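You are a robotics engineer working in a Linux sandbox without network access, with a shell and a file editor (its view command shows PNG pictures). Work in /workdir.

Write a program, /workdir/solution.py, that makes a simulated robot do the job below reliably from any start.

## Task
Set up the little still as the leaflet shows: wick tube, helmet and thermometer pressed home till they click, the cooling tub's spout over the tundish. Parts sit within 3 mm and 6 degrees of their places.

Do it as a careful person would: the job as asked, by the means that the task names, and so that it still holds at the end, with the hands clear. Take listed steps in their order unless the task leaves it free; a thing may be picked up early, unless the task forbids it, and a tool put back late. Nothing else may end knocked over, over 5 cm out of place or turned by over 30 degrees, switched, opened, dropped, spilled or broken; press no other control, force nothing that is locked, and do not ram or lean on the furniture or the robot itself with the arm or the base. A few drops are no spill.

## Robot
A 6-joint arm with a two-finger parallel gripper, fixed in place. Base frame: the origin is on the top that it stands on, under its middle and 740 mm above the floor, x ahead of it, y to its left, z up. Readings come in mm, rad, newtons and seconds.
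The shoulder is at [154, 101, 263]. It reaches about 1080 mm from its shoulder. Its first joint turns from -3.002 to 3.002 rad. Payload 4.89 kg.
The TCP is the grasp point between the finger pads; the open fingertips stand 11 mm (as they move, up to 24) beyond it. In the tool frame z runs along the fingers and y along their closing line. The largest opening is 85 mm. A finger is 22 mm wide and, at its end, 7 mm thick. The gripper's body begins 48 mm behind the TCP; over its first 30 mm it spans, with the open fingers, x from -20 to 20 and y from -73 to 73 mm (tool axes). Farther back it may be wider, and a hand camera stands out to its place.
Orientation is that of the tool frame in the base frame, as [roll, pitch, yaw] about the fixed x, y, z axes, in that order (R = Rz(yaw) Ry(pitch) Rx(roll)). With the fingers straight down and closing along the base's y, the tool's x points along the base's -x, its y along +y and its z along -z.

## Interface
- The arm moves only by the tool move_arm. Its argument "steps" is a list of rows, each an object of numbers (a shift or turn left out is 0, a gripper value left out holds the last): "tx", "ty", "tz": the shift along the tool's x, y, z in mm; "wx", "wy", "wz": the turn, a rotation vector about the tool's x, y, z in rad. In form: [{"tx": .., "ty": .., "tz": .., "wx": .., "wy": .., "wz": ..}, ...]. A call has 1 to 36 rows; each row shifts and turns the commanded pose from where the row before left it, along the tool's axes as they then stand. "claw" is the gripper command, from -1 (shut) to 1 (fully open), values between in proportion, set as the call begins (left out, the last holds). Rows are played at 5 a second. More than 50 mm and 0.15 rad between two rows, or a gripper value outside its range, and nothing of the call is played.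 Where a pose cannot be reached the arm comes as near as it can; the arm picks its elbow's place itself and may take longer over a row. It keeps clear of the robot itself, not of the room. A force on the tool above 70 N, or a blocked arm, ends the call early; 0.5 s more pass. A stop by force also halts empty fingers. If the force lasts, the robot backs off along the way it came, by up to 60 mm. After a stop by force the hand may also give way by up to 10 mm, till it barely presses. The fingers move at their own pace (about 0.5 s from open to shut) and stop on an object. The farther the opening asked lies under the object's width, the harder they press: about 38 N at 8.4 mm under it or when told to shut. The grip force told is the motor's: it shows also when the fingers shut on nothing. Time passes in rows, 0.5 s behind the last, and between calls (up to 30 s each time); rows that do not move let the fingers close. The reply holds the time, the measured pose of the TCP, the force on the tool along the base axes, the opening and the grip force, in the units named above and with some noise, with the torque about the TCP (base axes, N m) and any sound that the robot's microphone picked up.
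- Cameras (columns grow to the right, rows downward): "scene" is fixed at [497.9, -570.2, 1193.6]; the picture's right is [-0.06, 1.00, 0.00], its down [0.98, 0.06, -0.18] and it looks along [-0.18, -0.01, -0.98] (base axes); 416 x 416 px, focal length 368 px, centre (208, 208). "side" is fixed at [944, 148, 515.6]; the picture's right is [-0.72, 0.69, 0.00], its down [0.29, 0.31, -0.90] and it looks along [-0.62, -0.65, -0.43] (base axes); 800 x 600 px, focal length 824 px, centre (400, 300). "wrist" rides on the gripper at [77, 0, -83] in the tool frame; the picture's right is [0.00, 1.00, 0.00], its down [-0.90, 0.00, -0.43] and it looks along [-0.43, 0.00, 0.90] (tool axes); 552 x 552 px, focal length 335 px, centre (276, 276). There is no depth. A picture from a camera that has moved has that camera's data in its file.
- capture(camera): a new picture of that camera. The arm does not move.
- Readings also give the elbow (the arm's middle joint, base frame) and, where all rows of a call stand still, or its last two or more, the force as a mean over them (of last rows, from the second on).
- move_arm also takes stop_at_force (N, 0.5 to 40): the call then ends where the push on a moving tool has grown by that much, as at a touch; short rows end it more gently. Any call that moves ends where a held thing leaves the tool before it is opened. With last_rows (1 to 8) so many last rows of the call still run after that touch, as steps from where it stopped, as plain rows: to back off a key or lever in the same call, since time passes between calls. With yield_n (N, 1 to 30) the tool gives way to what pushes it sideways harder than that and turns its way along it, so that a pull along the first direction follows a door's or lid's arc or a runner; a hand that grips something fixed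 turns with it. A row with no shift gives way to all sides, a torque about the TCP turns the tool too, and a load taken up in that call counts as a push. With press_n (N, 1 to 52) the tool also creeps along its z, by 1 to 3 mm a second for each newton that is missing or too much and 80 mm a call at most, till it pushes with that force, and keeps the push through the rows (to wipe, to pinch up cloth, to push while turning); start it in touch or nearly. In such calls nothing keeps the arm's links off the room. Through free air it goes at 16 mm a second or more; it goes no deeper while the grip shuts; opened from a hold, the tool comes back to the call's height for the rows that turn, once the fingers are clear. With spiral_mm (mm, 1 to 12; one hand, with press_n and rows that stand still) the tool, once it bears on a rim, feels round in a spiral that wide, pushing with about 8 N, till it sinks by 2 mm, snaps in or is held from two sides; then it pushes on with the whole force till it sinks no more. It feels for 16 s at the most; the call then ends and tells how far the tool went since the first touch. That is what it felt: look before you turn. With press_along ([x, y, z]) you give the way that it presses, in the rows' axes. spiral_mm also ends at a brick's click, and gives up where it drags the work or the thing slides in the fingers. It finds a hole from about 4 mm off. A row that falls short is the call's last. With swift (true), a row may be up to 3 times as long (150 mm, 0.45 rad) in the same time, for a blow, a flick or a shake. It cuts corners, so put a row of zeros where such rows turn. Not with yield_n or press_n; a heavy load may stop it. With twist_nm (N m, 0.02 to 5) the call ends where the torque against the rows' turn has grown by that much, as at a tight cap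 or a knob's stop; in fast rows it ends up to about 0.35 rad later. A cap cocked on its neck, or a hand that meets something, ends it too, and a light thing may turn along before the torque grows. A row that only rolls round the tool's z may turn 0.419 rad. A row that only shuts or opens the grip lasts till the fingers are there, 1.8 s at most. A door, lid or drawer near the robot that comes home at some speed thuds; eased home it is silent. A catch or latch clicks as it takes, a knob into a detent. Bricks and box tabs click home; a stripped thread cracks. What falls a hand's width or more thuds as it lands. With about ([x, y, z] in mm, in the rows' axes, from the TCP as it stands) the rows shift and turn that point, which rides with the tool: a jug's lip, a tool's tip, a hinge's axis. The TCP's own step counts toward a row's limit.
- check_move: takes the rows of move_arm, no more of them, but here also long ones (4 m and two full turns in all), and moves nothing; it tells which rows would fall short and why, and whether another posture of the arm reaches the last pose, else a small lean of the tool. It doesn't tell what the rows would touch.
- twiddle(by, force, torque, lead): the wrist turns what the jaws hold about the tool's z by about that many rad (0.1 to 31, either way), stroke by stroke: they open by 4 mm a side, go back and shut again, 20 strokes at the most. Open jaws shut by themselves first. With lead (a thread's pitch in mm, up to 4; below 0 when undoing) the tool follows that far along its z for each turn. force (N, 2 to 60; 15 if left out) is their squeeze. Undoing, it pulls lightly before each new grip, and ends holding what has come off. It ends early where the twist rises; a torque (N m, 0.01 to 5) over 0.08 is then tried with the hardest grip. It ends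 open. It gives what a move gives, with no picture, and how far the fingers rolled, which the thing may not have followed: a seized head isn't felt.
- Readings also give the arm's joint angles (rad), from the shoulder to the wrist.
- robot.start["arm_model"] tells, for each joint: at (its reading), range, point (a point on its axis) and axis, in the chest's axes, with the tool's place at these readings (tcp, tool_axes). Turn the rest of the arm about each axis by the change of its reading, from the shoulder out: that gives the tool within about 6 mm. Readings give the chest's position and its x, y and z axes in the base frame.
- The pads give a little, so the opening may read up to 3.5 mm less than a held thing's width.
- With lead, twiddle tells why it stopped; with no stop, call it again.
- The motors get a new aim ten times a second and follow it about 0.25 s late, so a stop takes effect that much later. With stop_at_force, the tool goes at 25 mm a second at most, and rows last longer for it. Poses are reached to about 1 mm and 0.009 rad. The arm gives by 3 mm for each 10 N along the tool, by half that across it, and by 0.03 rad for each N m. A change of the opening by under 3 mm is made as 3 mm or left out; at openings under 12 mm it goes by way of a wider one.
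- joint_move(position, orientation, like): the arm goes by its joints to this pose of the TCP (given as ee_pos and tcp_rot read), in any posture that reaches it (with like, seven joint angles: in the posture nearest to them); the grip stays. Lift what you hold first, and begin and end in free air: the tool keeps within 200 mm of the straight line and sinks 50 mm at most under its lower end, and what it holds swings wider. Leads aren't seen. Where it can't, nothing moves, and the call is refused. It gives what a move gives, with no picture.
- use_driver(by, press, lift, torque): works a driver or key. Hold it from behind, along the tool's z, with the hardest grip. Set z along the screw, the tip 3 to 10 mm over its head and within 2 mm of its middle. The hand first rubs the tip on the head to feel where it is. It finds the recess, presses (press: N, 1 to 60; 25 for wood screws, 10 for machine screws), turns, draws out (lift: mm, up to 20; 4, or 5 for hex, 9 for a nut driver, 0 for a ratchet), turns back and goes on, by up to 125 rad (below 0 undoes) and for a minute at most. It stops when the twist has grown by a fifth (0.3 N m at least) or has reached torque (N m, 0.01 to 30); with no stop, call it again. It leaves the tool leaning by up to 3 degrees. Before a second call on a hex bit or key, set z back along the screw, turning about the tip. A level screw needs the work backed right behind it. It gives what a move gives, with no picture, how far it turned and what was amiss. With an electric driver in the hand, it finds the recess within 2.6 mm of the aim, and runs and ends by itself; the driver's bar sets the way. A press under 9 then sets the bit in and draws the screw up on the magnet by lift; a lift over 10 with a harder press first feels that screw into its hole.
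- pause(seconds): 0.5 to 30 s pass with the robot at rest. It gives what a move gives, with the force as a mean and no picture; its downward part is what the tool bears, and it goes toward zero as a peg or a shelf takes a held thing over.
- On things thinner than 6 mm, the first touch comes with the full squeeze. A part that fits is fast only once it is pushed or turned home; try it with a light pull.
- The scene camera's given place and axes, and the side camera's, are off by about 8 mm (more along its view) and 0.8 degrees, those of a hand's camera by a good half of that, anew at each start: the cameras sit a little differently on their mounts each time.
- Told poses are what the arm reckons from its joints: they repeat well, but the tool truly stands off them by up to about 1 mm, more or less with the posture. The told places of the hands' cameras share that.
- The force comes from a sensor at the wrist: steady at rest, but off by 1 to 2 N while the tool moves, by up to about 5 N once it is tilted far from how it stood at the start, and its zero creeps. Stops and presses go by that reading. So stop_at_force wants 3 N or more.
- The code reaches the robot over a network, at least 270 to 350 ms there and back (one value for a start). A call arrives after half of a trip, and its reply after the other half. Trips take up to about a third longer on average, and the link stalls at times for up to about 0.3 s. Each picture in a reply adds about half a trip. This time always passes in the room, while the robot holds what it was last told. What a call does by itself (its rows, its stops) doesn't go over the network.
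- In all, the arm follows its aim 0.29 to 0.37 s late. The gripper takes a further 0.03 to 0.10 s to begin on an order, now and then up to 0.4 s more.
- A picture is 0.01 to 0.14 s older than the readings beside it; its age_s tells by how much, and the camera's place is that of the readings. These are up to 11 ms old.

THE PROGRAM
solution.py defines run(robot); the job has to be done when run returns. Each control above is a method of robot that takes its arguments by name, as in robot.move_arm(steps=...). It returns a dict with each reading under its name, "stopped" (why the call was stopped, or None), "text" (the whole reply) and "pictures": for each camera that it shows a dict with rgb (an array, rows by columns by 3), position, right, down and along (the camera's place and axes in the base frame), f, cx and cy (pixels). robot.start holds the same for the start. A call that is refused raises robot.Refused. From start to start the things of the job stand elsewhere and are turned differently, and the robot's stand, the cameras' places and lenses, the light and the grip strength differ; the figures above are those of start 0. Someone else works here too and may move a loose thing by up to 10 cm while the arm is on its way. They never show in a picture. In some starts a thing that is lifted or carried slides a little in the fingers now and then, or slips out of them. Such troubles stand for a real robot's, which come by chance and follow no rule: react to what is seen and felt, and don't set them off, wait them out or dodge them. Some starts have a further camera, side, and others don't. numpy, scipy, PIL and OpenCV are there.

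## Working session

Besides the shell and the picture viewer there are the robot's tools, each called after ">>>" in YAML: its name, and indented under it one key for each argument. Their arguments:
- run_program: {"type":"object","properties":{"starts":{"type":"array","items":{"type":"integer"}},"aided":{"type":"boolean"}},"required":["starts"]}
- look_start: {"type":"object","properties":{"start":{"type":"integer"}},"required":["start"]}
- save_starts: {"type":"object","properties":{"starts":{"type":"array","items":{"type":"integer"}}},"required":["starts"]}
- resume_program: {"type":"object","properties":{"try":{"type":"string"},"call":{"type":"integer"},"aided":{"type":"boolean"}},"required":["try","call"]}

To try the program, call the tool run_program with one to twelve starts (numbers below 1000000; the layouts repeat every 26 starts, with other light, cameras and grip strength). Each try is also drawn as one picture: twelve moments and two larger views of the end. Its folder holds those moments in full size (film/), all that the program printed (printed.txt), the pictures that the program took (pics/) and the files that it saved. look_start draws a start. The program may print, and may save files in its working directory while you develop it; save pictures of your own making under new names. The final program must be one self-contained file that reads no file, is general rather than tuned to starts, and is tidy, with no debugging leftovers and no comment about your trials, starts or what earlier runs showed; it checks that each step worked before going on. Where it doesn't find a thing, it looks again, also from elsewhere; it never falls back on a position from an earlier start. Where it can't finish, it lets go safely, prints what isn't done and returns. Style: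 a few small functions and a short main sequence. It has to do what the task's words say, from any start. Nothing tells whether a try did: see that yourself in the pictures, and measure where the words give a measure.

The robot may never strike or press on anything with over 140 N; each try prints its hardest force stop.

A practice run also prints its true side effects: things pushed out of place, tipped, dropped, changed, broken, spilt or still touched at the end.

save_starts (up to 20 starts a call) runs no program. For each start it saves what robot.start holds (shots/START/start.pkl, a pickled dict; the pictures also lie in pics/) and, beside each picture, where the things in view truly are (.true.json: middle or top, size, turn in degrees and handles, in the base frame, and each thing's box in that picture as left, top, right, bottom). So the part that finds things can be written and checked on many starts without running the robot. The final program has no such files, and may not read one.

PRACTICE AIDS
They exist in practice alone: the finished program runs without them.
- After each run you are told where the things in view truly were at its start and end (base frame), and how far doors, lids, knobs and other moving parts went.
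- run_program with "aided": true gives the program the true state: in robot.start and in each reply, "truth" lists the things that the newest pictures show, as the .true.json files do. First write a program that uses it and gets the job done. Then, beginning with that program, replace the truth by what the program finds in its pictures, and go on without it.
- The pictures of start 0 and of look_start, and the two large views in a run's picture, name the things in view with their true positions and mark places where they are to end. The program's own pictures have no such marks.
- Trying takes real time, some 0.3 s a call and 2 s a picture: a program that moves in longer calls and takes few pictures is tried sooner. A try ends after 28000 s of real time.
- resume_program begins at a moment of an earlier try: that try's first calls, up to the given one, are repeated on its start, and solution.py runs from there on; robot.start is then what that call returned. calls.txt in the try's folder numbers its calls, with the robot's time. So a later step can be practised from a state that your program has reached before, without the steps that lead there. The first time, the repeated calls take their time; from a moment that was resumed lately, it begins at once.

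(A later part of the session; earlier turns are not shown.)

```bash
cd /workdir && cat src/f_arm.py src/g_plan.py src/h_move.py
```

```text
# ---------------------------------------------------------------- the arm's geometry

SHOULDER = np.array([60.0, 0.0, 263.0])
UPPER_ARM, FOREARM, WRIST_ASIDE, WRIST_AHEAD, HAND = 425.0, 392.0, 134.0, 100.0, 242.0
JOINT_LOW = np.array([-2.9, -0.9, 0.2, -1.05, 0.35, -2.9])
JOINT_HIGH = np.array([2.9, 1.9, 2.72, 4.6, 2.8, 2.9])
WIDE = 85.0
LENS = frame((77.1, 0, -83.6)) @ pitch(-np.arcsin(0.43)) @ spin(np.pi / 2)


def arm_chain(joints):
    """The tool's pose at these joint angles, and the places of the joints from the elbow out."""
    swing, shoulder, elbow, wrist, side, roll = joints
    upper = frame(SHOULDER) @ spin(swing) @ pitch(shoulder)
    fore = upper @ frame((0, 7, UPPER_ARM)) @ pitch(elbow)
    first = fore @ frame((0, 0, FOREARM)) @ pitch(-wrist)
    second = first @ frame((0, WRIST_ASIDE - 7, 0))
    third = second @ frame((WRIST_AHEAD, 0, 0), (-side, 0, 0))
    tool = third @ frame(turn=(-np.pi / 2, 0, 0)) @ frame((0, 0, HAND)) @ spin(roll + np.pi)
    return tool, np.array([pose[:3, 3] for pose in (fore @ frame((0, 130, 0)), fore, first, second, third, backed(tool, 160))])


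def arm_joints(tool, slack=0.0):
    """The elbow-up joint angles for a tool pose, or None where it is out of comfortable reach."""
    x, y, z = apply(tool, (0, 0, -HAND)) - SHOULDER
    if np.hypot(x, y) < WRIST_ASIDE + 20:
        return None
    swing = wrap(np.arctan2(y, x) - np.arcsin(WRIST_ASIDE / np.hypot(x, y)))
    axes = spin(-swing)[:3, :3] @ tool[:3, :3]
    side, lean = np.arccos(axes[1, 2]), np.arctan2(-axes[0, 2], -axes[2, 2])
    out = np.sqrt(x * x + y * y - WRIST_ASIDE ** 2) - WRIST_AHEAD * np.cos(lean)
    high = z + WRIST_AHEAD * np.sin(lean)
    bend = (out ** 2 + high ** 2 - UPPER_ARM ** 2 - FOREARM ** 2) / (2 * UPPER_ARM * FOREARM)
    if abs(bend) > 1:
        return None
    elbow = np.arccos(bend)
    shoulder = np.arctan2(out, high) - np.arctan2(FOREARM * np.sin(elbow), UPPER_ARM + FOREARM * bend)
    ahead = np.array([np.cos(lean), 0, -np.sin(lean)]) @ axes
    joints = np.array([swing, shoulder, elbow, shoulder + elbow - lean, side, np.arctan2(ahead[1], -ahead[0])])
    return joints if np.all((joints > JOINT_LOW - slack) & (joints < JOINT_HIGH + slack)) else None


def fingertip(opening):
    """How far the fingertips stand beyond the tool point."""
    return np.interp(opening, (0, 15, 30, 50, 70, 85), (23.9, 24.3, 23.8, 21.0, 16.3, 11.0))


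def hand_boxes(opening):
    """(low corner, high corner) of the boxes that make up the hand's +y half, in the tool frame."""
    gap, tip = opening / 2, fingertip(opening)
    return np.array([[(-8, gap, tip - 38), (8, gap + 7.5, tip)],
                     [(-11, gap, tip - 38), (11, gap + 7.5, tip - 2.5)],
                     [(-7.5, gap, tip - 38), (7.5, gap + 15, tip - 7)],
                     [(-14, gap, tip - 48), (14, gap + 21, tip - 38)],
                     [(-20, gap - 6, -95), (20, gap + 33, tip - 48)],
                     [(-20, 0, -95), (20, 45, -48)],
                     [(-38, 0, -150), (38, 55, -78)],
                     [(20, 0, -115), (102, 22, -66)]])


@lru_cache
def hand_corners(opening, boxes=8):
    """The corners of the hand's first boxes, on both sides."""
    picks = np.array(list(itertools.product((0, 1), repeat=3)))
    corners = hand_boxes(opening)[:boxes, picks, np.arange(3)]
    return np.vstack([corners, corners * (1, -1, 1)])


@lru_cache
def hand_balls(opening):
    """Balls (x, y, z, radius) that cover the hand's surface, in the tool frame."""
    groups = []
    for (low, high), step, radius in zip(hand_boxes(opening), (3, 3, 4, 6, 8, 10, 10, 10), (0, 0, 0, 2, 4, 5, 6, 6)):
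        axes = [np.linspace(a, b, int((b - a) / step) + 2) for a, b in zip(low, high)]
        grid = np.stack(np.meshgrid(*axes), axis=-1).reshape(-1, 3)
        skin = grid[((grid == low) | (grid == high)).any(axis=1)]
        groups.append(np.c_[skin, np.full(len(skin), radius)])
    return np.vstack(groups + [group * (1, -1, 1, 1) for group in groups])


def arm_balls(joints):
    """Balls that cover the elbow, the forearm and the wrist, with a margin."""
    housing, elbow, *wrist = arm_chain(joints)[1]
    centres = np.vstack([housing, np.linspace(elbow, wrist[0], 7), wrist[1:], (wrist[-2] + wrist[-1]) / 2])
    return np.c_[centres, [85, 80] + [66] * 6 + [68, 64, 52, 56]]


def placed(pose, balls):
    return np.c_[apply(pose, balls[:, :3]), balls[:, 3]]


def gaps(balls, things):
    """How far the balls stay from the table, and from each of the things near them."""
    centres, radii = balls[:, :3], balls[:, 3]
    low, high = centres.min(0) - radii.max(), centres.max(0) + radii.max()
    found = [np.min(centres[:, 2] - radii)]
    for thing in things:
        middle, reach = thing.middle, thing.shape.reach + 25
        if np.linalg.norm(middle - np.clip(middle, low, high)) < reach:
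            back = inverse(thing.pose)
            local = apply(back, centres)
            span = (thing.shape.middle - thing.shape.low + 25) + radii[:, None]
            near = np.all(np.abs(local - thing.shape.middle) < span, axis=1)
            found.append(np.min(thing.shape.distance(local[near]) - radii[near], initial=25))
    return np.array(found)


# ---------------------------------------------------------------- choosing grasps and paths

PLAY = 13.0         # the jaws open this much wider than what they take
HOVER = 65.0        # the hand looks at a part from this far behind its grasp
ABOVE = 18.0        # a part is aimed from this far over the rim of its seat
MARGIN = 14.0       # kept from everything while under way
OVER_ALL = 420.0    # at this height the tool and its load clear everything on the table


@dataclass
class Plan:
    cost: float
    width: float = 0.0
    lift: float = 0.0
    pick: np.ndarray = None     # the tool's pose as it takes the part
    drop: np.ndarray = None     # and as it lets it go


def load_balls(shape, pose):
    return np.c_[apply(pose, shape.cloud), np.zeros(len(shape.cloud))]


def body_gaps(tool, opening, things):
    """The gaps round the hand and the arm; a negative one where the pose is out of reach."""
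    joints = arm_joints(tool, 0.05)
    if joints is None:
        return np.array([-1.0])
    return np.r_[gaps(placed(tool, hand_balls(round(opening))), things), gaps(arm_balls(joints), things)]


def tightness(found):
    return np.sum(7 * np.exp(-found / 3)) if found.min() > 1 else np.inf


def slant(tools):
    return 4 * np.arccos(np.clip(-tools[..., 2, 2], -1, 1)) ** 2 + 6 * np.abs(tools[..., 2, 1])


def posture_cost(tool, start):
    """How awkward a tool pose is, coming from the joint angles `start`."""
    joints = arm_joints(tool)
    if joints is None:
        return np.inf
    margin = np.minimum(joints - JOINT_LOW, JOINT_HIGH - joints)
    return slant(tool) + np.sum(3 * np.exp(-margin / 0.1)) + 0.3 * abs(joints[5] - start[5])


def cheapest(options, bounds, extra, limit):
    """The option with the least bound + extra(option, what is left of the limit), and that sum."""
    best = None
    for index in np.argsort(bounds):
        if bounds[index] >= limit:
            break
        cost = bounds[index] + extra(options[index], limit - bounds[index])
        if cost < limit:
            best, limit = options[index], cost
    return best, np.inf if best is None else limit


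def access_cost(tool, width, things, lift, limit):
    """How tight it is to come to this pose along the fingers, to shut them, and to lift."""
    opening, worst = min(width + PLAY, WIDE), 0.0
    steps = [(backed(tool, distance), opening) for distance in (0, HOVER, 15, 35)]
    for pose, gap in steps + [(raised(tool, height), width) for height in (0, lift / 2, lift)]:
        worst = max(worst, tightness(body_gaps(pose, gap, things)))
        if worst >= limit:
            break
    return worst


def grasps(part):
    """Ways to hold a part: (the tool's pose in its frame, its width there, how loose that hold is)."""
    line = np.outer(np.linspace(-5, 5, 21), UP)
    for lean, depth, aside in itertools.product(np.radians(np.arange(0, 360, 15)), (10, 7, 5, 3, 1), (0, -3, 3, -6, 6)):
        tips = pitch(lean) @ frame((aside, 0, depth))
        across, _, beyond = apply(inverse(tips), line).T
        covered = np.mean((np.abs(across) < 9) & (beyond < -0.7))
        if covered > 0.45:
            for grip, width, drawback in part.grips:
                yield backed(grip @ tips, fingertip(width)), width, 6 * (1 - covered) + 0.2 * (10 - depth) + 0.4 * abs(aside) + drawback


def fits_in_hand(part, grasp, width):
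    """Whether only the pads touch the part."""
    for pose, opening in ((grasp, width + 5), (backed(grasp, 12), width + PLAY), (backed(grasp, 30), width + PLAY)):
        balls = placed(pose, hand_balls(round(opening)))
        if np.min(part.shape.distance(balls[:, :3]) - balls[:, 3]) < 1.2:
            return False
    return True


def lift_height(part, things):
    """How far a part has to rise to come free, or as free as it can."""
    heights = np.arange(5, 60, 3)
    room = np.array([gaps(load_balls(part.shape, raised(part.pose, height)), things).min() for height in heights])
    closing_in = (np.maximum.accumulate(room) > np.maximum(room + 2, 4)).cumsum() > 0
    return heights[np.argmax(np.where(closing_in, 0, np.minimum(room, MARGIN)))]


def over_table(tools, width):
    """Those of the tool poses that point no higher than level and keep the hand off the table."""
    corners = hand_corners(round(width)).reshape(-1, 3)
    return tools[(np.min(tools[:, 2, :3] @ corners.T, axis=1) + tools[:, 2, 3] > 1) & (tools[:, 2, 2] < 0.3)]


def best_tool(tools, width, things, lift, awkwardness, limit):
    """Of some tool poses, the one that is easiest to get to, and its cost."""
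    tools = tools[slant(tools) < min(limit, slant(tools).min() + 3)]
    bounds = [awkwardness(tool) for tool in tools]
    return cheapest(tools, bounds, lambda tool, left: access_cost(tool, width, things, lift, left), limit)


def plan_move(part, goals, entry, things, awkwardness):
    """The best way to take a part from where it lies to one of the goals, or None."""
    starts, lift = part.likenesses(part.pose), lift_height(part, things)
    options, best, patience = [], None, np.inf
    for grasp, width, looseness in grasps(part):
        picks, drops = (over_table(poses @ grasp, width) for poses in (starts, goals))
        if len(picks) and len(drops):
            options.append((looseness + slant(picks).min() + slant(drops).min(), looseness, grasp, width, picks, drops))
    for bound, looseness, grasp, width, picks, drops in sorted(options, key=lambda option: option[0]):
        limit = best.cost if best else 40.0
        if bound < limit - 1.5 and patience > 0 and fits_in_hand(part, grasp, width):
            patience -= 1
            drop, setting = best_tool(drops, width, things, entry + ABOVE, awkwardness, limit - looseness - slant(picks).min())
            pick, taking = best_tool(picks, width, things, lift, awkwardness, limit - looseness - setting)
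            if pick is not None:
                best = Plan(looseness + taking + setting, width, lift, pick, drop)
                patience = min(patience, best.cost ** 2 / 2)
    return best


def roomiest(spots, part, things, count=3):
    """A few spots that lie apart, in easy reach, with much room round them and not far from the part or its seat."""
    rooms = np.min([thing.shape.distance(apply(inverse(thing.pose), spots + 10 * UP)) for thing in things], axis=0) - part.shape.reach
    ways = sum(np.linalg.norm((spots - end)[:, :2], axis=1) for end in (part.middle, part.home[:3, 3]))
    strain, chosen = np.abs(np.linalg.norm((spots - SHOULDER)[:, :2], axis=1) - 550), []
    for k in np.argsort(ways / 10 + np.maximum(strain, 100) / 4 - np.minimum(rooms, 80)):
        if rooms[k] > 15 and all(np.linalg.norm(spots[k] - spot) > 100 for spot in chosen):
            chosen.append(spots[k])
    return chosen[:count]


def ways_to_lie(part):
    """(how to set a part down, how it then comes to rest): less tipped than now, or as now if that is steady."""
    shape, tilt, ways = part.shape, tilt_of(part.pose), {}
    for way in sorted(rests(shape), key=lambda way: way[2, :3] @ part.pose[2, :3]):
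        if tilt_of(way) < tilt + 0.2 and sag(shape, -way[2, :3], 0.13)[1] < 0.6:
            ways[round(tilt_of(way) / 0.2)] = way, way
    toppling = []
    for lean in (0.6, 1.0, 1.7):
        down = first = apply(spin(heading(-part.pose[2, :3])), (np.sin(lean), 0, -np.cos(lean)))
        for _ in range(25):
            down = sag(shape, down, 0.1)[0]
        if max(lean, np.arccos(-down[2])) < tilt - 0.4:
            toppling.append((grounded(shape, first), grounded(shape, down)))
    return [*ways.values(), *toppling]


def plan_regrip(part, spots, things, awkwardness):
    """A way to lay a part on a free spot from which it can be taken better."""
    found, turns = [], np.radians(np.arange(0, 360, 60))
    for spot, turn, (way, rest) in itertools.product(roomiest(spots, part, things), turns, ways_to_lie(part)):
        place = frame(spot) @ spin(turn)
        plan = plan_move(part, part.likenesses(place @ way), 0, things, awkwardness)
        if plan:
            onward = plan_move(replace(part, pose=place @ rest), part.likenesses(part.home), part.entry, things, awkwardness)
            found.append((plan.cost + 8 * (way is not rest) + (onward.cost if onward else 40 + 20 * tilt_of(rest)), plan))
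            if min(cost for cost, _ in found) < 20 + 3 * len(found):
                break
    if not found:
        raise Trouble("there is no way to take hold of it")
    return min(found, key=lambda option: option[0])[1]


def straight(start, goal):
    turn = turn_between(start, goal)
    return lambda s: frame(s * (goal[:3, 3] - start[:3, 3])) @ start @ frame(turn=s * turn)


def sweep(start, goal, detour):
    """The way that turns all joints evenly, but swings the arm aside by `detour` halfway."""
    first, last = arm_joints(start, 0.1), arm_joints(goal, 0.1)
    return lambda s: spin(detour * np.sin(np.pi * s)) @ arm_chain(first + s * (last - first))[0]


def through(poses):
    """The way through poses that are all turned alike."""
    points = np.array([pose[:3, 3] for pose in poses])
    gone = np.r_[0, np.cumsum(np.linalg.norm(np.diff(points, axis=0), axis=1))]
    return lambda s: frame([np.interp(s * gone[-1], gone, axis) for axis in points.T] - points[0]) @ poses[0]


def strides(way, step):
    """How many steps of this length a way takes; turning counts by the sweep of the hand."""
    poses = [way(s) for s in np.linspace(0, 1, 9)]
    return int(8 * max(max(np.multiply(apart(a, b), (1, 320))) for a, b in zip(poses, poses[1:])) / step) + 1


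def is_clear(way, room, need):
    shares = np.linspace(0, 1, strides(way, 18) + 1)
    return all(room(way(s)) >= need for s in np.random.default_rng(0).permutation(shares))


def stairs(pose, room):
    """Paths that lead up from a pose, round whatever is in the way, and end with room to move off."""
    moves = np.array([move for move in itertools.product((-1, 0, 1), (-1, 0, 1), (0, 1)) if any(move)])
    queue, seen, highest = [(0, 0, -np.inf, [(0, 0, 0)])], {}, []
    while queue and len(seen) < 1200 and not (highest and highest[-1][2] + pose[2, 3] > OVER_ALL):
        _, cost, need, path = heapq.heappop(queue)
        if path[-1] in seen:
            continue
        gap = seen[path[-1]] = room(frame(path[-1]) @ pose)
        if gap >= MARGIN and (not highest or path[-1][2] > highest[-1][2]):
            highest = path
        if gap >= need:
            step, need = (6, min(gap - 0.2, 4)) if gap < MARGIN else (18, MARGIN)
            for move in step * moves:
                onward = cost + np.linalg.norm(move) * (1 + 20 * np.exp(-max(gap, 0) / 4))
                heapq.heappush(queue, (onward - 2 * (path[-1][2] + move[2]), onward, need, path + [tuple(path[-1] + move)]))
    poses = [frame(shift) @ pose for shift in highest]
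    return [poses[:k + 1] for k, shift in enumerate(highest) if seen[shift] >= MARGIN]


def find_route(start, goal, room):
    """The lowest of the ways up, across and down along which `room(tool)` stays wide enough."""
    if apart(start, goal)[1] < 0.3 and is_clear(straight(start, goal), room, np.clip(room(start) - 2, 4, MARGIN)):
        return [straight(start, goal)]
    pairs = sorted(itertools.product(stairs(start, room), stairs(goal, room)), key=lambda pair: pair[0][-1][2, 3] + pair[1][-1][2, 3])
    for detour, (up, down) in itertools.product((0, 0.4, -0.4), pairs):
        across = sweep(up[-1], down[-1], detour)
        if is_clear(across, room, MARGIN - 1):
            return [through(up), across, through(down[::-1])]
    return None


# ---------------------------------------------------------------- moving

class Arm:
    """The robot, what it holds, and the things that it knows of."""

    def __init__(self, robot, things):
        self.robot, self.reply, self.things = robot, robot.start, things
        self.opening = WIDE
        self.load = self.in_hand = None
        self.mount, self.wood = np.eye(4), None
        self.floor = -np.inf        # the tool stays above this while things are unaccounted for
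        self.shunned = []           # tool poses that did not work out
        self.heard = ""

    @property
    def tool(self):
        return frame(self.reply["ee_pos"], Rotation.from_euler("xyz", self.reply["tcp_rot"]).as_rotvec())

    @property
    def force(self):
        return np.array(self.reply["wrist_force"])

    @property
    def clicked(self):
        """Whether something has snapped home and not popped out again."""
        return max(self.heard.rfind("snap"), self.heard.rfind("click")) > self.heard.rfind("pop")

    @property
    def missing(self):
        return [thing for thing in self.things if thing.base and thing.pose is None]

    def others(self, *left_out):
        return [thing for thing in self.things if thing.pose is not None and thing not in left_out]

    def room(self, tool):
        """The least gap round the arm and its load at a tool pose."""
        things = self.others(self.load)
        gap = min(body_gaps(tool, self.opening, things).min(), tool[2, 3] - self.floor + MARGIN)
        if self.load and gap > 0:
            gap = min(gap, gaps(load_balls(self.load.shape, tool @ self.in_hand), things).min())
        return gap

    def awkwardness(self, tool):
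        cost = posture_cost(tool, np.delete(self.reply["joint angles"], 2))
        return cost + sum(5 * np.exp(-np.dot(apart(tool, failed), (1 / 60, 2))) for failed in self.shunned if cost < np.inf)

    def play(self, poses, **options):
        """Plays the steps between the poses; tells why they stopped early, if they did."""
        steps = [(*(inverse(a) @ b)[:3, 3], *turn_between(a, b)) for a, b in zip(poses, poses[1:])]
        rows = [dict(zip(("tx", "ty", "tz", "wx", "wy", "wz"), map(float, step))) for step in steps]
        for first in range(0, len(rows), 36):
            try:
                self.reply = self.robot.move_arm(steps=rows[first:first + 36], **options)
            except self.robot.Refused as refusal:
                raise Trouble(f"a move was refused: {refusal}") from refusal
            self.heard += str(self.reply.get("heard", ""))
            if self.load:
                self.load.pose = self.tool @ self.in_hand
                if self.reply["gripper_width"] < self.opening - 5:
                    self.load.lose()
                    self.load = None
                    raise Trouble("it slipped out of the fingers")
            if self.reply["stopped"]:
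                break
        return self.reply["stopped"]

    def follow(self, way):
        """Runs along a way, easing in and out."""
        count = int(1.6 * strides(way, 30 if self.load else 44)) + 1
        shares = (1 - np.cos(np.linspace(0, np.pi, count + 1))) / 2
        stopped = self.play([way(s) for s in shares])
        if stopped:
            raise Trouble(f"the arm was stopped: {stopped}")

    def shift(self, offset):
        self.follow(straight(self.tool, frame(offset) @ self.tool))

    def settle(self, goal, within=0.3):
        """Takes out what is left between the tool and its goal."""
        for _ in range(4):
            distance, angle = apart(self.tool, goal)
            if distance < within and angle < within / 100:
                return
            if distance > 40:
                break
            self.follow(straight(self.tool, goal))
        if apart(self.tool, goal)[0] > within + 1.5:
            raise Trouble("the arm does not get there")

    def travel(self, goal, within=3.0):
        route = find_route(self.tool, goal, self.room)
        if route is None:
            raise Trouble("there is no free way")
        for way in route:
            if strides(way, 1) > 1:
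                self.follow(way)
        self.settle(goal, within)

    def feel(self, goal, force, step=3.0):
        """Goes straight to the goal, stopping at a touch; tells whether there was one."""
        way = straight(self.tool, goal)
        return self.play([way(s) for s in np.linspace(0, 1, strides(way, step) + 1)], stop_at_force=force)

    def jaws(self, opening):
        self.opening = min(opening, WIDE)
        self.play([np.eye(4)] * 4, claw=2 * self.opening / WIDE - 1)

    def grip(self, part, width):
        """Shuts the jaws on a part that stands between them."""
        self.jaws(0)
        self.opening = self.reply["gripper_width"]
        if abs(self.opening - width) > 4.5:
            raise Trouble("the jaws did not take it")
        self.load, self.in_hand = part, inverse(self.tool) @ part.pose

    def release(self):
        """Opens the jaws a little, if they are shut on something, and draws them back."""
        self.load = None
        if self.reply["grip_force"] > 5:
            self.jaws(self.opening + PLAY)
        if self.room(backed(self.tool, HOVER)) > min(self.room(self.tool), 2):
            self.follow(straight(self.tool, backed(self.tool, HOVER)))

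    def look(self):
        picture = self.robot.capture(camera="wrist")["pictures"]["wrist"]
        return View(picture, self.mount, self.reply["gripper_width"], self.wood)

    def look_at(self, point, distance, earlier=(), slope=1.13, side=None, subject=None):
        """A view of a point from a free spot, away from the earlier ones, and not past other things."""
        options, costs, others = [], [], self.others(subject)
        for turn, rise, farther in itertools.product(np.radians(np.arange(0, 360, 20)), (1.5, 1.3, 1.13, 0.95, 0.8), (0, 35, 90)):
            camera = frame(point) @ spin(turn) @ pitch(-rise - np.pi / 2) @ frame((0, 0, -distance - farther), (0, 0, -np.pi / 2))
            alike = sum(np.exp(-np.linalg.norm(camera[:3, 2] - unit(point - view.pose[:3, 3])) / 0.3) for view in earlier)
            aside = 0 if side is None else 3 * abs(wrap(turn - side))
            options.append(camera @ inverse(LENS))
            costs.append(self.awkwardness(options[-1]) + 8 * abs(rise - slope) + 12 * alike + aside + farther / 12)

        def drawback(tool, _):
            if self.room(tool) < MARGIN + 4 or body_gaps(tool, 20, self.others()).min() < MARGIN:
                return np.inf
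            return 10 * hidden(point + grid(8, 8, 8).reshape(-1, 3), (tool @ LENS)[:3, 3], others).mean()

        tool, _ = cheapest(options, costs, drawback, np.inf)
        if tool is None:
            raise Trouble("there is no spot to look from")
        self.travel(tool, 10)
        return self.look()

    def look_round(self, point, distance, count, subject=None, views=()):
        """Views of a point from several sides, added to those that there are."""
        views = list(views)
        while len(views) < count:
            views.append(self.look_at(point, distance, views, subject=subject))
        return views
```

```bash
cd /workdir && cat src/i_look.py src/j_job.py
```

```text
# ---------------------------------------------------------------- looking round

OVER_LEAFLET, OVER_PARTS = 305.0, 120.0     # heights at which the tool clears these
TABLE = (540, 285)                          # half the length and width that parts lie in, round the board
SURVEYS = ((330, (-90, 70)), (330, (200, 330)), (280, (-130, 20)))      # from how far, and along which rows


def board_in(view, shape, spot):
    """(agreement, pose) of the base board in a view whose camera may sit higher or lower than told."""
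    found = sightings(shape, Clues([view], frame(spot), (330, 330), 5, []), [], rests(shape)[:1], 3)
    poses = [fit(shape, pose, [view], TWISTS[[0, 1, 2, 5]], spans=(8, 6, 4, 3, 2, 1, 1)) for _, pose in found[:4]]
    return max(((agreement(shape, pose, [view], [])[0], raised(pose, -pose[2, 3])) for pose in poses),
               key=lambda sighting: sighting[0], default=(0, None))


def find_board(arm, board, scene):
    """Finds the base board from high over the spot that the scene camera watches, or from round it."""
    eye, along = scene.pose[:3, 3], scene.pose[:3, 2]
    for offset in sorted(grid(150, 150, 150).reshape(-1, 3), key=np.linalg.norm):
        spot = eye - along * eye[2] / along[2] + offset
        with suppress(Trouble):
            view = arm.look_at(spot, 500, slope=1.5)
            score, pose = board_in(view, board.shape, spot)
            if score > 0.38:
                board.pose, arm.wood = pose, view.wood
                return view
    raise Trouble("the base board is not in sight")


def find_leaflet(arm, leaflet, board, views):
    """Finds the leaflet, which stands behind the board and faces it."""
    behind, turns = board.pose @ frame((0, 270, 0)), np.radians(np.arange(-15, 16, 3))
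    for x in (0, -200, 200):
        with suppress(Trouble):
            views.append(arm.look_at(apply(board.pose, (x, 200, 100)), 540, slope=0.95, side=heading(-board.pose[:3, 1])))
        score, pose = combed(leaflet.shape, views, behind, (420, 60), turns)
        if score > 0.25:
            break
    leaflet.pose = pose


def calibrate_on(arm, board, views, offsets):
    """Finds how the camera sits on the hand, and just where the board lies; the fit starts from each of the offsets."""
    spans = (12, 8, 6, 4, 3, 2, 1.5, 1) * 2
    fits = [calibrate(board.shape, board.pose, arm.mount @ frame(offset), views, spans) for offset in offsets]
    score, board.pose, arm.mount = max(fits, key=lambda result: result[0])
    if score < 0.35:
        raise Trouble("the base board does not show as it should")
    for view in views:
        view.mount = arm.mount


def circle_board(arm, board):
    """Views of the board's ends from four sides."""
    views, ahead = [], heading(board.pose[:3, 0])
    for quarter, x in enumerate((70, -70, -70, 70)):
        side = ahead + (quarter + 0.5) * np.pi / 2
        views.append(arm.look_at(apply(board.pose, (x, 0, 30)), 260, views, slope=(1.13, 1.3)[quarter % 2], side=side))
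    return views


def survey(arm, board, distance, rows):
    """Views that cover the table in rows along the board."""
    views = []
    for row, y in enumerate(rows):
        for x in np.arange(-400, 401, 200) * (-1) ** row:
            with suppress(Trouble):
                views.append(arm.look_at(apply(board.pose, (x, y, 0)), distance, slope=1.5, side=heading(y * board.pose[:3, 1])))
    return views


def find_rack(arm, rack, pipe, board, views):
    """Finds the rack by the swan neck that stands in it."""
    known = arm.others()
    found = sightings(pipe.shape, Clues(views, board.pose, TABLE, 3, known), known, [raised(rests(pipe.shape)[0], rack.top)], 3)
    if found and found[0][0] > 0.35:
        pipe.pose = found[0][1]
        pipe.pose = fit(pipe.shape, pipe.pose, best_views(views, pipe.middle), ON_TABLE, known, count=500)
        rack.pose = raised(pipe.pose, -pipe.pose[2, 3])


def find_parts(arm, views, patch, half_sizes):
    """Finds missing parts in the views, with closer looks wherever one may be."""
    visited, visits = [], 4 + len(arm.missing)
    identify(arm.missing, views, patch, half_sizes, arm.others(), 0.5, 4)
    for hunch in identify(arm.missing, views, patch, half_sizes, arm.others(), 0.45, 10):
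        if arm.missing and len(visited) < visits and all(np.linalg.norm(hunch - place) > 35 for place in visited):
            visited.append(hunch)
            reach = max(part.shape.reach for part in arm.missing)
            arm.floor = min(OVER_PARTS, 40 + 2 * reach)
            with suppress(Trouble):
                near = arm.look_round(hunch, min(145 + 2 * reach, 300), 3)
                identify(arm.missing, near, frame(hunch * (1, 1, 0)), (20 + reach, 20 + reach), arm.others(), 0.28, 2)


def find_everything(arm, board, rack, leaflet, wall, parts):
    """Maps the table and calibrates the camera."""
    scene = View(arm.robot.start["pictures"]["scene"])
    arm.floor = OVER_LEAFLET
    high = find_board(arm, board, scene)
    wall.pose = board.pose @ frame((0, 460, 0))
    find_leaflet(arm, leaflet, board, [scene, high])
    arm.floor = OVER_PARTS
    views = [high, *circle_board(arm, board)]
    calibrate_on(arm, board, views, grid(8, 8, 8).reshape(-1, 3))
    for distance, rows in SURVEYS:
        if rack.pose is None:
            views += survey(arm, board, distance, rows)
            calibrate_on(arm, board, views, np.zeros((1, 3)))
            find_rack(arm, rack, next(part for part in parts if part.bridges_to), board, views)
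    leaflet.pose = fit(leaflet.shape, leaflet.pose, views, ON_TABLE, spans=(6, 4, 2, 1))
    find_parts(arm, views, board.pose, TABLE)
    arm.floor = -np.inf
    for part in parts:
        search(arm, part, board)


def matched(part, views, others, widest_turn=np.pi):
    """The pose that suits the views best, near the one that the part was thought to have."""
    shifts = grid(6, 6, 1).reshape(-1, 3)
    scores = agreement(part.shape, part.pose, views, others, shifts) - 0.015 * np.linalg.norm(shifts, axis=1)
    pose = turned(part.shape, frame(shifts[scores.argmax()]) @ part.pose, views, others, widest_turn)
    return refined(part.shape, pose, views, others)


def locate(part, views, others, widest_turn=np.pi):
    """Fits a part to some views, or fails if the last one doesn't show it about where it was."""
    pose = matched(part, views, others, widest_turn)
    if agreement(part.shape, pose, views[-1:], others)[0] < 0.2:
        raise Trouble("it is not where it was")
    part.pose = pose


def lose_moved(arm, views, spot):
    """Forgets the places of the loose parts near a spot that plainly aren't there any more; tells if there are any."""
    def is_gone(part, others):
        shown = max(len(view.outline(part.shape, part.pose, others, 120)[0]) for view in views)
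        return shown > 25 and agreement(part.shape, part.pose, views, others, grid(4, 4, 2).reshape(-1, 3)).max() < 0.06

    near = [part for part in arm.others() if part.base and not part.seated and np.linalg.norm((part.middle - spot)[:2]) < 200]
    gone = [part for part in near if is_gone(part, arm.others(part))]
    for part in gone:
        part.lose()
    return bool(gone)


def find_in_seat(arm, part):
    """Finds a part that has fallen into its seat, or nearly."""
    views, others = arm.look_round(apply(part.home, part.shape.middle), 170 + part.shape.reach, 3), arm.others()
    pose = jogged(part.shape, part.home, views, others, 3)
    if agreement(part.shape, pose, views, others)[0] > 0.35:
        part.pose = pose


def find_nearby(arm, part):
    """Looks round the place where a part was last, for it and for any other that has been moved."""
    spot = (part.lost_at if part.pose is None else part.middle) * (1, 1, 0)
    views = arm.look_round(spot, 300, 3)
    lose_moved(arm, views, spot)
    find_parts(arm, views, frame(spot), (200, 200))


def find_anywhere(arm, board, distance, rows):
    find_parts(arm, survey(arm, board, distance, rows), board.pose @ frame((0, np.mean(rows), 0)), TABLE)


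def from_above(arm, way, *details):
    """Tries a way of finding parts, with the tool kept clear of them wherever they may be."""
    arm.floor = OVER_PARTS
    with suppress(Trouble):
        way(arm, *details)
    arm.floor = -np.inf


def search(arm, part, board):
    """Finds a part if it is missing: in its seat if it fell near there, round where it was last, or all over the table."""
    ways = [(find_anywhere, board, distance, rows) for distance, rows in SURVEYS]
    if part.lost_at is not None:
        over_seat = part.due and np.linalg.norm((part.lost_at - apply(part.home, part.shape.middle))[:2]) < 50 + part.shape.reach
        ways = [(find_in_seat, part)] * int(over_seat) + [(find_nearby, part)] + ways
    for way in ways:
        if part.pose is None:
            from_above(arm, *way)


def study(arm, part, board):
    """Finds just how a part lies, by close views from three sides."""
    search(arm, part, board)
    if part.pose is None:
        raise Trouble(f"the {part.name} is nowhere in sight")
    with suppress(Trouble):
        views, others = arm.look_round(part.middle, 150 + part.shape.reach, 3, part), arm.others(part)
        part.pose = jogged(part.shape, matched(part, views, others), views, others)
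        if agreement(part.shape, part.pose, views, others)[0] < 0.27:
            part.lose()
# ---------------------------------------------------------------- putting the still together

FIRM, HARD = 9.0, 52.0      # pushes, in newtons, that bed a part down and that make any catch take


def take(arm, part, plan):
    """Goes to a part, making sure up to the last that it is there, grips it and lifts it."""
    planned, grasp, views = part.pose, inverse(part.pose) @ plan.pick, []
    arm.jaws(plan.width + PLAY)
    arm.travel(backed(plan.pick, HOVER), 1)
    for distance in (HOVER, 0):
        views.append(arm.look())
        if lose_moved(arm, views[-1:], part.middle):
            raise Trouble("something has been moved")
        locate(part, views, arm.others(part))
        pick = part.nearest(part.pose, planned) @ grasp
        if max(np.divide(apart(pick, plan.pick), (6, 0.2))) > 1:
            raise Trouble("it has moved")
        arm.settle(backed(pick, distance))
        if distance and arm.feel(pick, 6, 5):
            raise Trouble("something is in the fingers' way")
    arm.grip(part, plan.width)
    with suppress(Trouble):
        locate(part, [arm.look()], arm.others(part), 0.14)
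    arm.in_hand = inverse(arm.tool) @ part.pose
    arm.shift(UP * plan.lift)


def check_hold(arm, view):
    """Measures how the load has slid or swung between the pads, if it shows well enough."""
    part, tool = arm.load, arm.tool
    across, closing, along = tool[:3, :3].T
    down, pads = unit(closing * closing[2] - UP), apply(tool, (0, 0, fingertip(arm.opening) - 8))
    turns = [0.03 * np.r_[np.cross(axis, part.middle - pads), axis] for axis in (closing, across, along)]
    freedoms = np.array([np.r_[way, 0, 0, 0] for way in (down, np.cross(down, closing), closing)] + turns)

    def merit(pose):
        distance, angle = apart(pose, part.pose)
        return agreement(part.shape, pose, [view], [])[0] - min(0.02 * distance, 0.12) - min(1.5 * angle, 0.12)

    for widest in (15, 90):
        guesses = [nudged(part.pose, np.r_[slide * down, swing * closing], pads)
                   for slide in range(0, 13, 2) for swing in np.radians(np.arange(-widest, widest + 1, 5))]
        best = max((fit(part.shape, pose, [view], freedoms, count=500, hold=(10, 400, 200, 30, 100, 100))
                    for pose in [part.pose, *sorted(guesses, key=merit)[-4:]]), key=merit)
        if merit(best) > 0.15:
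            part.pose, arm.in_hand = best, inverse(tool) @ best
            return


def arm_error(arm, view, board):
    """The shift by which the board shows off its place: the arm's own error in this posture."""
    return fit(board.shape, board.pose, [view], ON_TABLE[:2], arm.others(board), count=900, hold=10) @ inverse(board.pose)


def sighted(arm, thing, mouth, radius, views, error=np.eye(4)):
    """A copy of a thing, shifted so that the portion round its mouth suits the views."""
    portion = thing.shape.portion(lambda points: np.linalg.norm(points - mouth, axis=1) < radius)
    return replace(thing, pose=fit(portion, error @ thing.pose, views, ON_TABLE[:2], arm.others(thing), count=400, hold=20))


def aim(arm, part, board):
    """From over the seat, finds the tool's pose that puts the load into it."""
    view = arm.look()
    check_hold(arm, view)
    error, far = arm_error(arm, view, board), part.bridges_to
    seen = replace(part, base=sighted(arm, part.base, part.seat + UP * part.entry, 22 + part.shape.half[1], [view], error),
                   bridges_to=far and sighted(arm, far, far.crown, 25, [view], error))
    return part.nearest(seen.home, part.pose) @ inverse(arm.in_hand)


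def lower(arm, part, drop):
    """Feels the load down into its seat, down a chamfer or round a spiral if need be; tells whether it is in."""
    arm.settle(raised(drop, part.entry + 4), 0.2)
    if not arm.feel(raised(drop, -15), 7, 2):
        raise Trouble("there is nothing where its seat should be")
    for feeling in ({}, {"spiral_mm": 4}):
        if arm.tool[2, 3] - drop[2, 3] > part.slack:
            arm.play([np.eye(4)] * 9, press_n=12, press_along=[float(-z) for z in arm.tool[2, :3]], **feeling)
    return arm.tool[2, 3] - drop[2, 3] <= part.slack


def press(arm, unloaded, force):
    """Pushes straight down, harder and harder, up to a force or a click."""
    for _ in range(14):
        push = arm.force - unloaded
        if arm.clicked or push[2] > force:
            break
        arm.shift((*0.08 * push[:2], -2.2))


def ease(arm, unloaded):
    """Gives way till the hand hardly presses any more."""
    for _ in range(5):
        push = arm.force - unloaded
        if push[2] < 6 and np.linalg.norm(push[:2]) < 2.5:
            break
        arm.shift((*0.1 * push[:2], 0.15 * max(push[2] - 2, 0)))


def seat(arm, part, drop):
    """Lowers the load and presses it home; tells whether it is in."""
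    unloaded = arm.force
    entered = lower(arm, part, drop)
    if entered:
        press(arm, unloaded, HARD if part.clicks else FIRM)
        ease(arm, unloaded)
        drift = (arm.tool - drop)[:3, 3] * (1, 1, 0)
        if 0.4 < np.linalg.norm(drift) < 2:
            arm.shift(-drift)
    ease(arm, unloaded)
    return arm.clicked or (entered and (not part.clicks or arm.tool[2, 3] - drop[2, 3] < part.slack / 2))


def put(arm, part, drop, board):
    """Carries the load to its seat and leaves it there, pressed home if it is to click."""
    height = part.entry + ABOVE
    for _ in range(4):
        arm.travel(raised(drop, height), 1)
        planned, drop = drop, aim(arm, part, board)
        if max(np.divide(apart(drop, planned), (12, 0.15))) > 1:
            tools = part.likenesses(part.home) @ inverse(arm.in_hand)
            drop, _ = best_tool(tools, arm.opening, arm.others(part), height, arm.awkwardness, 40)
            if drop is None:
                raise Trouble("it has swung too far in the fingers")
        elif seat(arm, part, drop):
            part.pose = drop @ arm.in_hand
            arm.release()
            return
        else:
            arm.shift(UP * (drop[2, 3] + height - arm.tool[2, 3]))
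    raise Trouble("it does not go into its seat")


def push_home(arm, part):
    """Presses on a part's top with the shut fingertips."""
    top = apply(part.pose, part.crown)
    tools = [frame(top) @ spin(turn) @ pitch(np.pi) @ frame((0, 0, -fingertip(0))) for turn in np.radians(np.arange(0, 360, 15))]
    tool, _ = best_tool(np.array(tools), 0, arm.others(part), 25, arm.awkwardness, 40)
    if tool is None:
        raise Trouble("there is no way to press on it")
    arm.jaws(0)
    arm.travel(raised(tool, 25), 0.3)
    unloaded = arm.force
    if arm.feel(raised(tool, -5), 7, 2):
        press(arm, unloaded, HARD)
        ease(arm, unloaded)
    arm.shift(UP * HOVER)
    arm.jaws(WIDE)


def misfit(arm, part, board, views):
    """Looks at a part in its seat from two sides; tells how far off it is, in shares of what is allowed."""
    others, home = arm.others(part), part.nearest(part.home, part.pose)
    with suppress(Trouble):
        views = arm.look_round(apply(home, part.shape.middle), 140 + part.shape.reach, 2, part, views)
    for view in views:
        view.told = inverse(arm_error(arm, view, board)) @ view.told
    part.pose = fit(part.shape, turned(part.shape, home, views, others), views, TWISTS, others,
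                    spans=(4, 3, 3, 2, 2, 1.5, 1.5, 1, 1, 1), count=500, hold=(3, 3, 3, 0.3, 0.3, 3))
    if agreement(part.shape, part.pose, views, others)[0] < 0.2:
        return np.inf, views
    home = part.nearest(part.home, part.pose)
    x, y, z = part.middle - apply(home, part.shape.middle)
    return max(np.hypot(x, y) / 3, z / 3, apart(part.pose, home)[1] / 0.07), views


def note_seated(arm, part, views):
    """Notes a seated part as upright and at its seat's height, with its mouth where the views show it."""
    x, y, _ = apply(part.pose, part.crown)
    part.pose = frame((x, y, part.home[2, 3])) @ spin(heading(part.pose[:3, 0]))
    part.pose = sighted(arm, part, part.crown, 12 + 1.2 * part.shape.half[1], views).pose
    part.seated = True


def recheck(arm, parts, board):
    """Looks again at the seated parts that are on top, and notes any that has been knocked out of place."""
    for number, part in reversed(list(enumerate(parts))):
        if part.seated and not part.clicks and not any(
                other.seated and (other.bridges_to is part or np.linalg.norm((other.pose - part.pose)[:2, 3]) < 10)
                for other in parts[number + 1:]):
            noted = part.pose
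            off, views = misfit(arm, part, board, [])
            if views and off > (1.4 if part.shape.reach > 35 else 3):
                print(f"{part.name}: it has been knocked out of place")
                part.seated = False
            else:
                part.pose = noted


def set_down(arm, drop):
    """Puts the load down gently, the tool at about this pose, and lets go of it."""
    arm.travel(raised(drop, next((height for height in (10, 20, 35) if arm.room(raised(drop, height)) > 3), 60)))
    arm.feel(raised(drop, -15), 6, 2)
    arm.release()


def let_go(arm, plan):
    """Frees the hand after a mishap; a loose load goes back to where it was taken from."""
    with suppress(Trouble):
        if arm.load and not arm.clicked:
            set_down(arm, plan.pick)
            return
    with suppress(Trouble):
        if arm.load:
            arm.feel(raised(arm.tool, -arm.tool[2, 3]), 6)
        arm.release()


def install(arm, part, board, spots):
    """One try at putting a part in its place, or at laying it down to be held for that; tells whether it went well."""
    plan, arm.heard, things = None, "", arm.others(part)
    try:
        plan = plan_move(part, part.likenesses(part.home), part.entry, things, arm.awkwardness)
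        if plan is None:
            plan = plan_regrip(part, spots, things, arm.awkwardness)
            take(arm, part, plan)
            set_down(arm, plan.drop)
            return True
        take(arm, part, plan)
        put(arm, part, plan.drop, board)
        if part.clicks and not arm.clicked:
            push_home(arm, part)
        off, views = misfit(arm, part, board, [arm.look()])
        if not (arm.clicked if part.clicks else off < 1 + 0.05 * part.tries):
            raise Trouble("it does not sit right")
        note_seated(arm, part, views)
    except Trouble as trouble:
        print(f"{part.name}: {trouble}")
        arm.shunned += [plan.pick, plan.drop] if plan else []
        let_go(arm, plan)
        if arm.clicked and part.pose is not None:
            note_seated(arm, part, [])
    return part.seated


def take_stock(arm, part, parts, board):
    """Finds out how things lie after a mishap with a part."""
    if part.pose is not None:
        from_above(arm, find_nearby, part)
    for other in parts:
        search(arm, other, board)
    recheck(arm, parts, board)


def assemble(arm, parts, board):
    """Puts the parts in their places in turn, trying again after a mishap."""
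    places = [part.middle * (1, 1, 0) for part in parts if part.pose is not None] + [board.pose[:3, 3]]
    spots = np.array([a + share * (b - a) for a, b in itertools.permutations(places, 2) for share in (0, 0.25, 0.5)])
    while part := next((part for part in parts if not part.seated), None):
        if part.tries == 12:
            raise Trouble(f"the {part.name} could not be put in place")
        if part.tries or part.pose is None or tilt_of(part.pose) > 0.1:
            study(arm, part, board)
        if part.pose is None or not install(arm, part, board, spots):
            take_stock(arm, part, parts, board)
        elif part.seated:
            print(f"{part.name}: in place")
        part.tries += 1
        if all(part.seated for part in parts):
            recheck(arm, parts, board)


def run(robot):
    board, rack = Thing("base board", board_shape(), top=16, seated=True), Thing("rack", rack_shape(), top=8, holder=True)
    leaflet, wall = Thing("leaflet", leaflet_shape(), printed=True), Thing("wall", wall_shape())
    parts = still_parts(board)
    arm = Arm(robot, [*parts, board, rack, leaflet, wall, Thing("stand", stand_shape(), pose=np.eye(4))])
    try:
        find_everything(arm, board, rack, leaflet, wall, parts)
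        assemble(arm, parts, board)
    except Trouble as trouble:
        print(f"Stopped, as {trouble}. Not done: {', '.join(part.name for part in parts if not part.seated)}.")
    with suppress(Trouble):
        arm.travel(raised(arm.tool, max(OVER_ALL - arm.tool[2, 3], 0)))
```

```bash
cd /workdir && cat dev/cal.py dev/spy.py dev/build.sh dev/ev.sh dev/world.py dev/sub.py
```

```text
# cal.py runs : board finding + calibration under extra mount errors
exec(open('/workdir/dev/world.py').read())
np.set_printoptions(precision=1); rng=np.random.default_rng(1)
SP=(14,10,8,6,4,3,2,1.5,1)
for r in sys.argv[1:]:
    L=getlog(r); H=[l for l in L if 'find_board' in l[0]][:1]; C=[l for l in L if 'calibrate' in l[0] or 'circle' in l[0]]; l=next(l for l in L if l[0].startswith('burner')); B,M=l[4]['poses']['base board'],l[4]['mount']
    V=[viewof(x,M) for x in H+C]; _,B,M=calibrate(board.shape,B,M,V,SP*2); cams=[v.pose for v in V]; out=[]
    for k in range(5):
        E=frame(rng.normal(size=3)*(5,5,9),rng.normal(size=3)*0.011)
        for v,c in zip(V,cams): v.told,v.mount=c@inverse(E),np.eye(4)
        s,pose=board_in(V[0],board.shape,B[:3,3]+(40,30,0)); o=f"{s:.2f} a{np.degrees(apart(pose,B)[1]):.0f}"
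        a=armat(l); a.mount=np.eye(4); board.pose=pose; calibrate_on(a,board,V,grid(8,8,8).reshape(-1,3)); o+=f" {apart(a.mount,E)[0]:.1f}"
        out.append(o)
    print(r[4:],f"{agreement(board.shape,B,V,[])[0]:.2f} |",' | '.join(out),flush=True)


import pickle,time,sys,traceback
np.set_printoptions(precision=1,suppress=True,linewidth=200,legacy='1.25')
LOG=[]; TXT=open('trace.txt','w'); S=None; STOP=None
def say(*a): print(f'#{S.n}',*a,file=TXT,flush=True)
def stack():
    f=sys._getframe(2); out=[]; part=''
    while f:
        n=f.f_code.co_name
        if n in ('install','study','search','misfit','take_stock') and not part: part=f.f_locals['part'].name
        if n not in ('look','wrapped','run','<module>','play','<genexpr>','assemble','go') and f.f_globals is globals(): out.append(n)
        f=f.f_back
    return part+':'+'<'.join(o for o in out if o!='install')
class Spy:
    def __init__(s,r): s.r=r; s.start=r.start; s.Refused=r.Refused; s.truth={t['name'].split()[-1]:t for t in r.start.get('truth',[])}; s.last=r.start; s.n=0; s.arm=None
    def move_arm(s,**k):
        s.n+=1; s.last=r=s.r.move_arm(**k)
        if (r['stopped'] and 'as was asked' not in r['stopped']) or 'press_n' in k or 'heard' in r['text']: say('   MOVE',stack(),[a for a in k if a not in('steps','press_along')],' | '.join(l.split(';')[0] for l in r['text'].split('\n') if not l.startswith(('chest','joint','elbow','tcp_rot','time','ee_pos','torque','grip_f','mean'))))
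        return r
    def capture(s,**k):
        s.n+=1; c=s.r.capture(**k)
        for t in c.get('truth',[]):
            n=t['name'].split()[-1]; o=s.truth.get(n); s.truth[n]=t
            if o and np.linalg.norm(np.subtract(o['centre'],t['centre']))>3 and not (s.cur and tn(s.cur)==n and not stack().count('take')): say('   TRUTH MOVED',n,o['centre'],t['centre'],t['tilt'])
        for p in c['pictures'].values():
            p=dict(p); p['rgb']=cv2.imencode('.jpg',p['rgb'],[1,93,cv2.IMWRITE_JPEG_SAMPLING_FACTOR,cv2.IMWRITE_JPEG_SAMPLING_FACTOR_444])[1]
            a=s.arm; LOG.append((stack(),p,{k:v for k,v in s.last.items() if k!='pictures'},c.get('truth'),dict(n=s.n,mount=a.mount,wood=a.wood,load=a.load and a.load.name,seated=[t.name for t in a.things if t.seated],poses={t.name:t.pose for t in a.things})))
        return c
    cur=None
def tn(p): return {'wick tube':'tube','swan neck':'pipe','base board':'board'}.get(p.name,p.name)
def terr(p):
    t=S.truth.get(tn(p))
    if t is None or p.pose is None: return 'none' if p.pose is None else f'{p.middle} tilt {np.degrees(tilt_of(p.pose)):.0f}'
    h=apply(p.pose,p.shape.hull); c=p.middle if p.name not in('worm',) else p.middle
    y=''
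    if p.fold!=ROUND and t['tilt']<10: y=f" yaw {np.degrees(wrap(heading(p.pose[:3,0])-np.radians(t['yaw']-90*(p.name=='tub')),2*np.pi/p.fold)):.1f}"
    return f"err {c-t['centre']} tilt {np.degrees(tilt_of(p.pose)):.1f}/{t['tilt']}{y}"
def hook(name,after,before=None):
    f=globals()[name]
    def wrapped(*a,**k):
        b=before(*a) if before else None; t0=time.process_time()
        try: r=f(*a,**k)
        except Trouble as e: say(' ',name,'TROUBLE',e); raise
        try: m=after(r,b,*a) if not (name=='plan_move' and sys._getframe(1).f_code.co_name=='plan_regrip') else None
        except Exception as e: m=f'HOOK {e!r}'
        if m is not None: say(' ',name,m,*([f'{time.process_time()-t0:.0f}s'] if time.process_time()-t0>8 else []))
        return r
    globals()[name]=wrapped
class Quit(BaseException): pass
def _inst(arm,part,*a):
    S.cur=part; say('==',part.name,S.last['time'],'try',part.tries,terr(part))
    if STOP==part.name: raise Quit
def _fe(r,b,arm,board,rack,leaf,wall,parts):
    for p in parts: say('    ',p.name,terr(p))
    t=S.truth.get('leaflet'); return f"mount {arm.mount[:3,3]} board {board.pose[:2,3]} leaflet {leaf.pose[:2,3]} {t and t['centre']} rack {rack.pose is not None and (inverse(board.pose)@rack.pose)[:3,3]}"
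_init=Arm.__init__
def _i(s,*a): _init(s,*a); S.arm=s
Arm.__init__=_i
hook('install',lambda *a:None,_inst); hook('find_everything',_fe)
hook('find_board',lambda v,b,arm,board,sc:f"{agreement(board.shape,board.pose,[v],[])[0]:.2f} {board.pose[:2,3]}")
hook('combed',lambda r,b,*a:f"{r[0]:.2f}")
hook('calibrate_on',lambda r,b,arm,board,V,o:f"{agreement(board.shape,board.pose,V,[])[0]:.2f} {arm.mount[:3,3]} {np.degrees(turn_between(np.eye(4),arm.mount))}")
hook('survey',lambda V,b,*a:len(V))
hook('identify',lambda r,b,parts,views,*a:None if not b else f"found {[(p.name,round(agreement(p.shape,p.pose,best_views(views,p.middle),S.arm.others(p))[0],2)) for p in b if p.pose is not None]} missing {[p.name for p in parts if p.pose is None]}",lambda parts,*a:[p for p in parts if p.pose is None])
hook('locate',lambda r,b,p,v,o,*a:f"{agreement(p.shape,p.pose,v[-1:],o)[0]:.2f} moved {p.pose[:3,3]-b[:3,3]} {terr(p)}",lambda p,*a:p.pose)
hook('plan_move',lambda r,b,p,*a:'None' if r is None else f"cost {r.cost:.1f} w {r.width} lift {r.lift} lean {np.degrees(np.pi-tilt_of(r.pick)):.0f}/{np.degrees(np.pi-tilt_of(r.drop)):.0f} at {r.pick[:3,3]}")
hook('plan_regrip',lambda r,b,p,*a:f"cost {r.cost:.1f} lean {np.degrees(np.pi-tilt_of(r.pick)):.0f}/{np.degrees(np.pi-tilt_of(r.drop)):.0f} to {r.drop[:3,3]} tilt {np.degrees(tilt_of(r.drop@inverse(r.pick)@p.pose)):.0f}")
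hook('take',lambda r,b,arm,*a:f"width {arm.opening} F {arm.force}")
hook('check_hold',lambda r,b,arm,v:f"{agreement(arm.load.shape,arm.load.pose,[v],[])[0]:.2f} d {(arm.in_hand-b)[:3,3]} {np.degrees(b[:3,:3]@turn_between(b,arm.in_hand))} {terr(arm.load)}",lambda arm,v:arm.in_hand.copy())
hook('sighted',lambda r,b,arm,t,m,rad,v,e=np.eye(4):f"{t.name} {e[:2,3]} + {(r.pose-t.pose-e)[:2,3]}")
hook('lower',lambda r,b,arm,p,drop:f"{r} {(arm.tool-drop)[:3,3]} F {arm.force-b}",lambda arm,*a:arm.force)
hook('press',lambda r,b,arm,u,f:f"clicked {arm.clicked} sank {(arm.tool-b[0])[:3,3]} calls {S.n-b[1]} F {arm.force-u}",lambda arm,u,f:(arm.tool,S.n))
hook('misfit',lambda r,b,arm,p,bo,v:f"{p.name} {r[0]:.2f} score {agreement(p.shape,p.pose,r[1],arm.others(p))[0]:.2f} d {p.middle-apply(p.nearest(p.home,p.pose),p.shape.middle)} {terr(p)}")
for _n in ('push_home','set_down','let_go','recheck'): hook(_n,lambda *a:'')
hook('put',lambda *a:None)
for _n in ('study','find_in_seat','find_nearby'): hook(_n,lambda r,b,arm,p,*a:f"{p.name} {terr(p)}")
hook('search',lambda r,b,arm,p,*a:f"{p.name} {terr(p)}" if b else None,lambda arm,p,*a:p.pose is None)
hook('find_anywhere',lambda *a:'')
hook('lose_moved',lambda r,b,arm,*a:f"LOST {[p.name for p in arm.missing]}" if r else None)
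hook('seat',lambda r,b,arm,p,drop:f"{r} {(arm.tool-drop)[:3,3]} F {arm.force-b}",lambda arm,*a:arm.force)
hook('jogged',lambda r,b,sh,po,v,o,*a:f"{agreement(sh,po,v,o)[0]:.2f} -> {agreement(sh,r,v,o)[0]:.2f} tilt {np.degrees(tilt_of(po)):.0f} -> {np.degrees(tilt_of(r)):.0f} at {apply(r,sh.middle)}")
_run=run; _print=print
def print(*a,**k):
    if 'file' in k: return _print(*a,**k)
    say('PRINT',*a)
    if 'in place' not in str(a[0]) or 'Stopped' in str(a[0]): _print(*a)
def run(robot):
    global S
    S=Spy(robot)
    try: _run(S)
    except Quit: pass
    except Exception as e: say(traceback.format_exc()); _print('CRASH',repr(e))
    finally: pickle.dump(LOG,open('log.pkl','wb')); pickle.dump({t.name:t.pose for t in S.arm.things},open('poses.pkl','wb')); say('END',S.last['time'],time.process_time())
#!/bin/bash
# build.sh [extra files]: concatenates src/*.py (+extras) into solution.py
cd /workdir; cat src/*.py "$@" | python -c "import sys; open('solution.py','w').write(sys.stdin.read().rstrip()+'\n')"; python -m py_compile solution.py && wc -l solution.py
#!/bin/bash
for d in /workdir/runs/$1*; do echo "--${d##*/} $(tail -1 $d/trace.txt)"; grep -E "PRINT|TRUTH MOVED|push_home $|plan_regrip|find_in_seat|stopped|Traceback" $d/trace.txt | grep -v "in place$" | cut -c1-${2:-190}; done
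exec(open('/workdir/dev/see.py').read().split("if __name__")[0])
np.set_printoptions(precision=1,suppress=True,linewidth=200,legacy='1.25')
board, rack = Thing("base board", board_shape(), top=16, seated=True), Thing("rack", rack_shape(), top=8, holder=True)
leaflet, wall = Thing("leaflet", leaflet_shape(), printed=True), Thing("wall", wall_shape())
parts=still_parts(board); stand=Thing("stand", stand_shape(), pose=np.eye(4))
T=[*parts,board,rack,leaflet,wall,stand]; P={t.name:t for t in T}
def at(L,n):
    l=next(l for l in L if l[4]['n']==n)
    for t in T: t.pose=l[4]['poses'][t.name]
    return l
def armat(l):
    class R: start=l[2]
    a=Arm(R,T); a.mount,a.wood=l[4]['mount'],l[4]['wood']; return a
def tru(l,p): return next((t for t in l[3] or [] if t['name'].split()[-1]=={'wick tube':'tube','swan neck':'pipe','base board':'board'}.get(p.name,p.name)),None)
def sub(f,*pairs):
    p='/workdir/src/'+f+'.py' if '/' not in f else f; s=open(p).read()
    for a,b in zip(pairs[::2],pairs[1::2]):
        assert s.count(a)==1,(f,s.count(a),a)
        s=s.replace(a,b)
    open(p,'w').write(s)
def between(f,a,b=None):
    s=open('/workdir/src/'+f+'.py').read(); i=s.index(a); return s[i:s.index(b,i)] if b else s[i:]
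```

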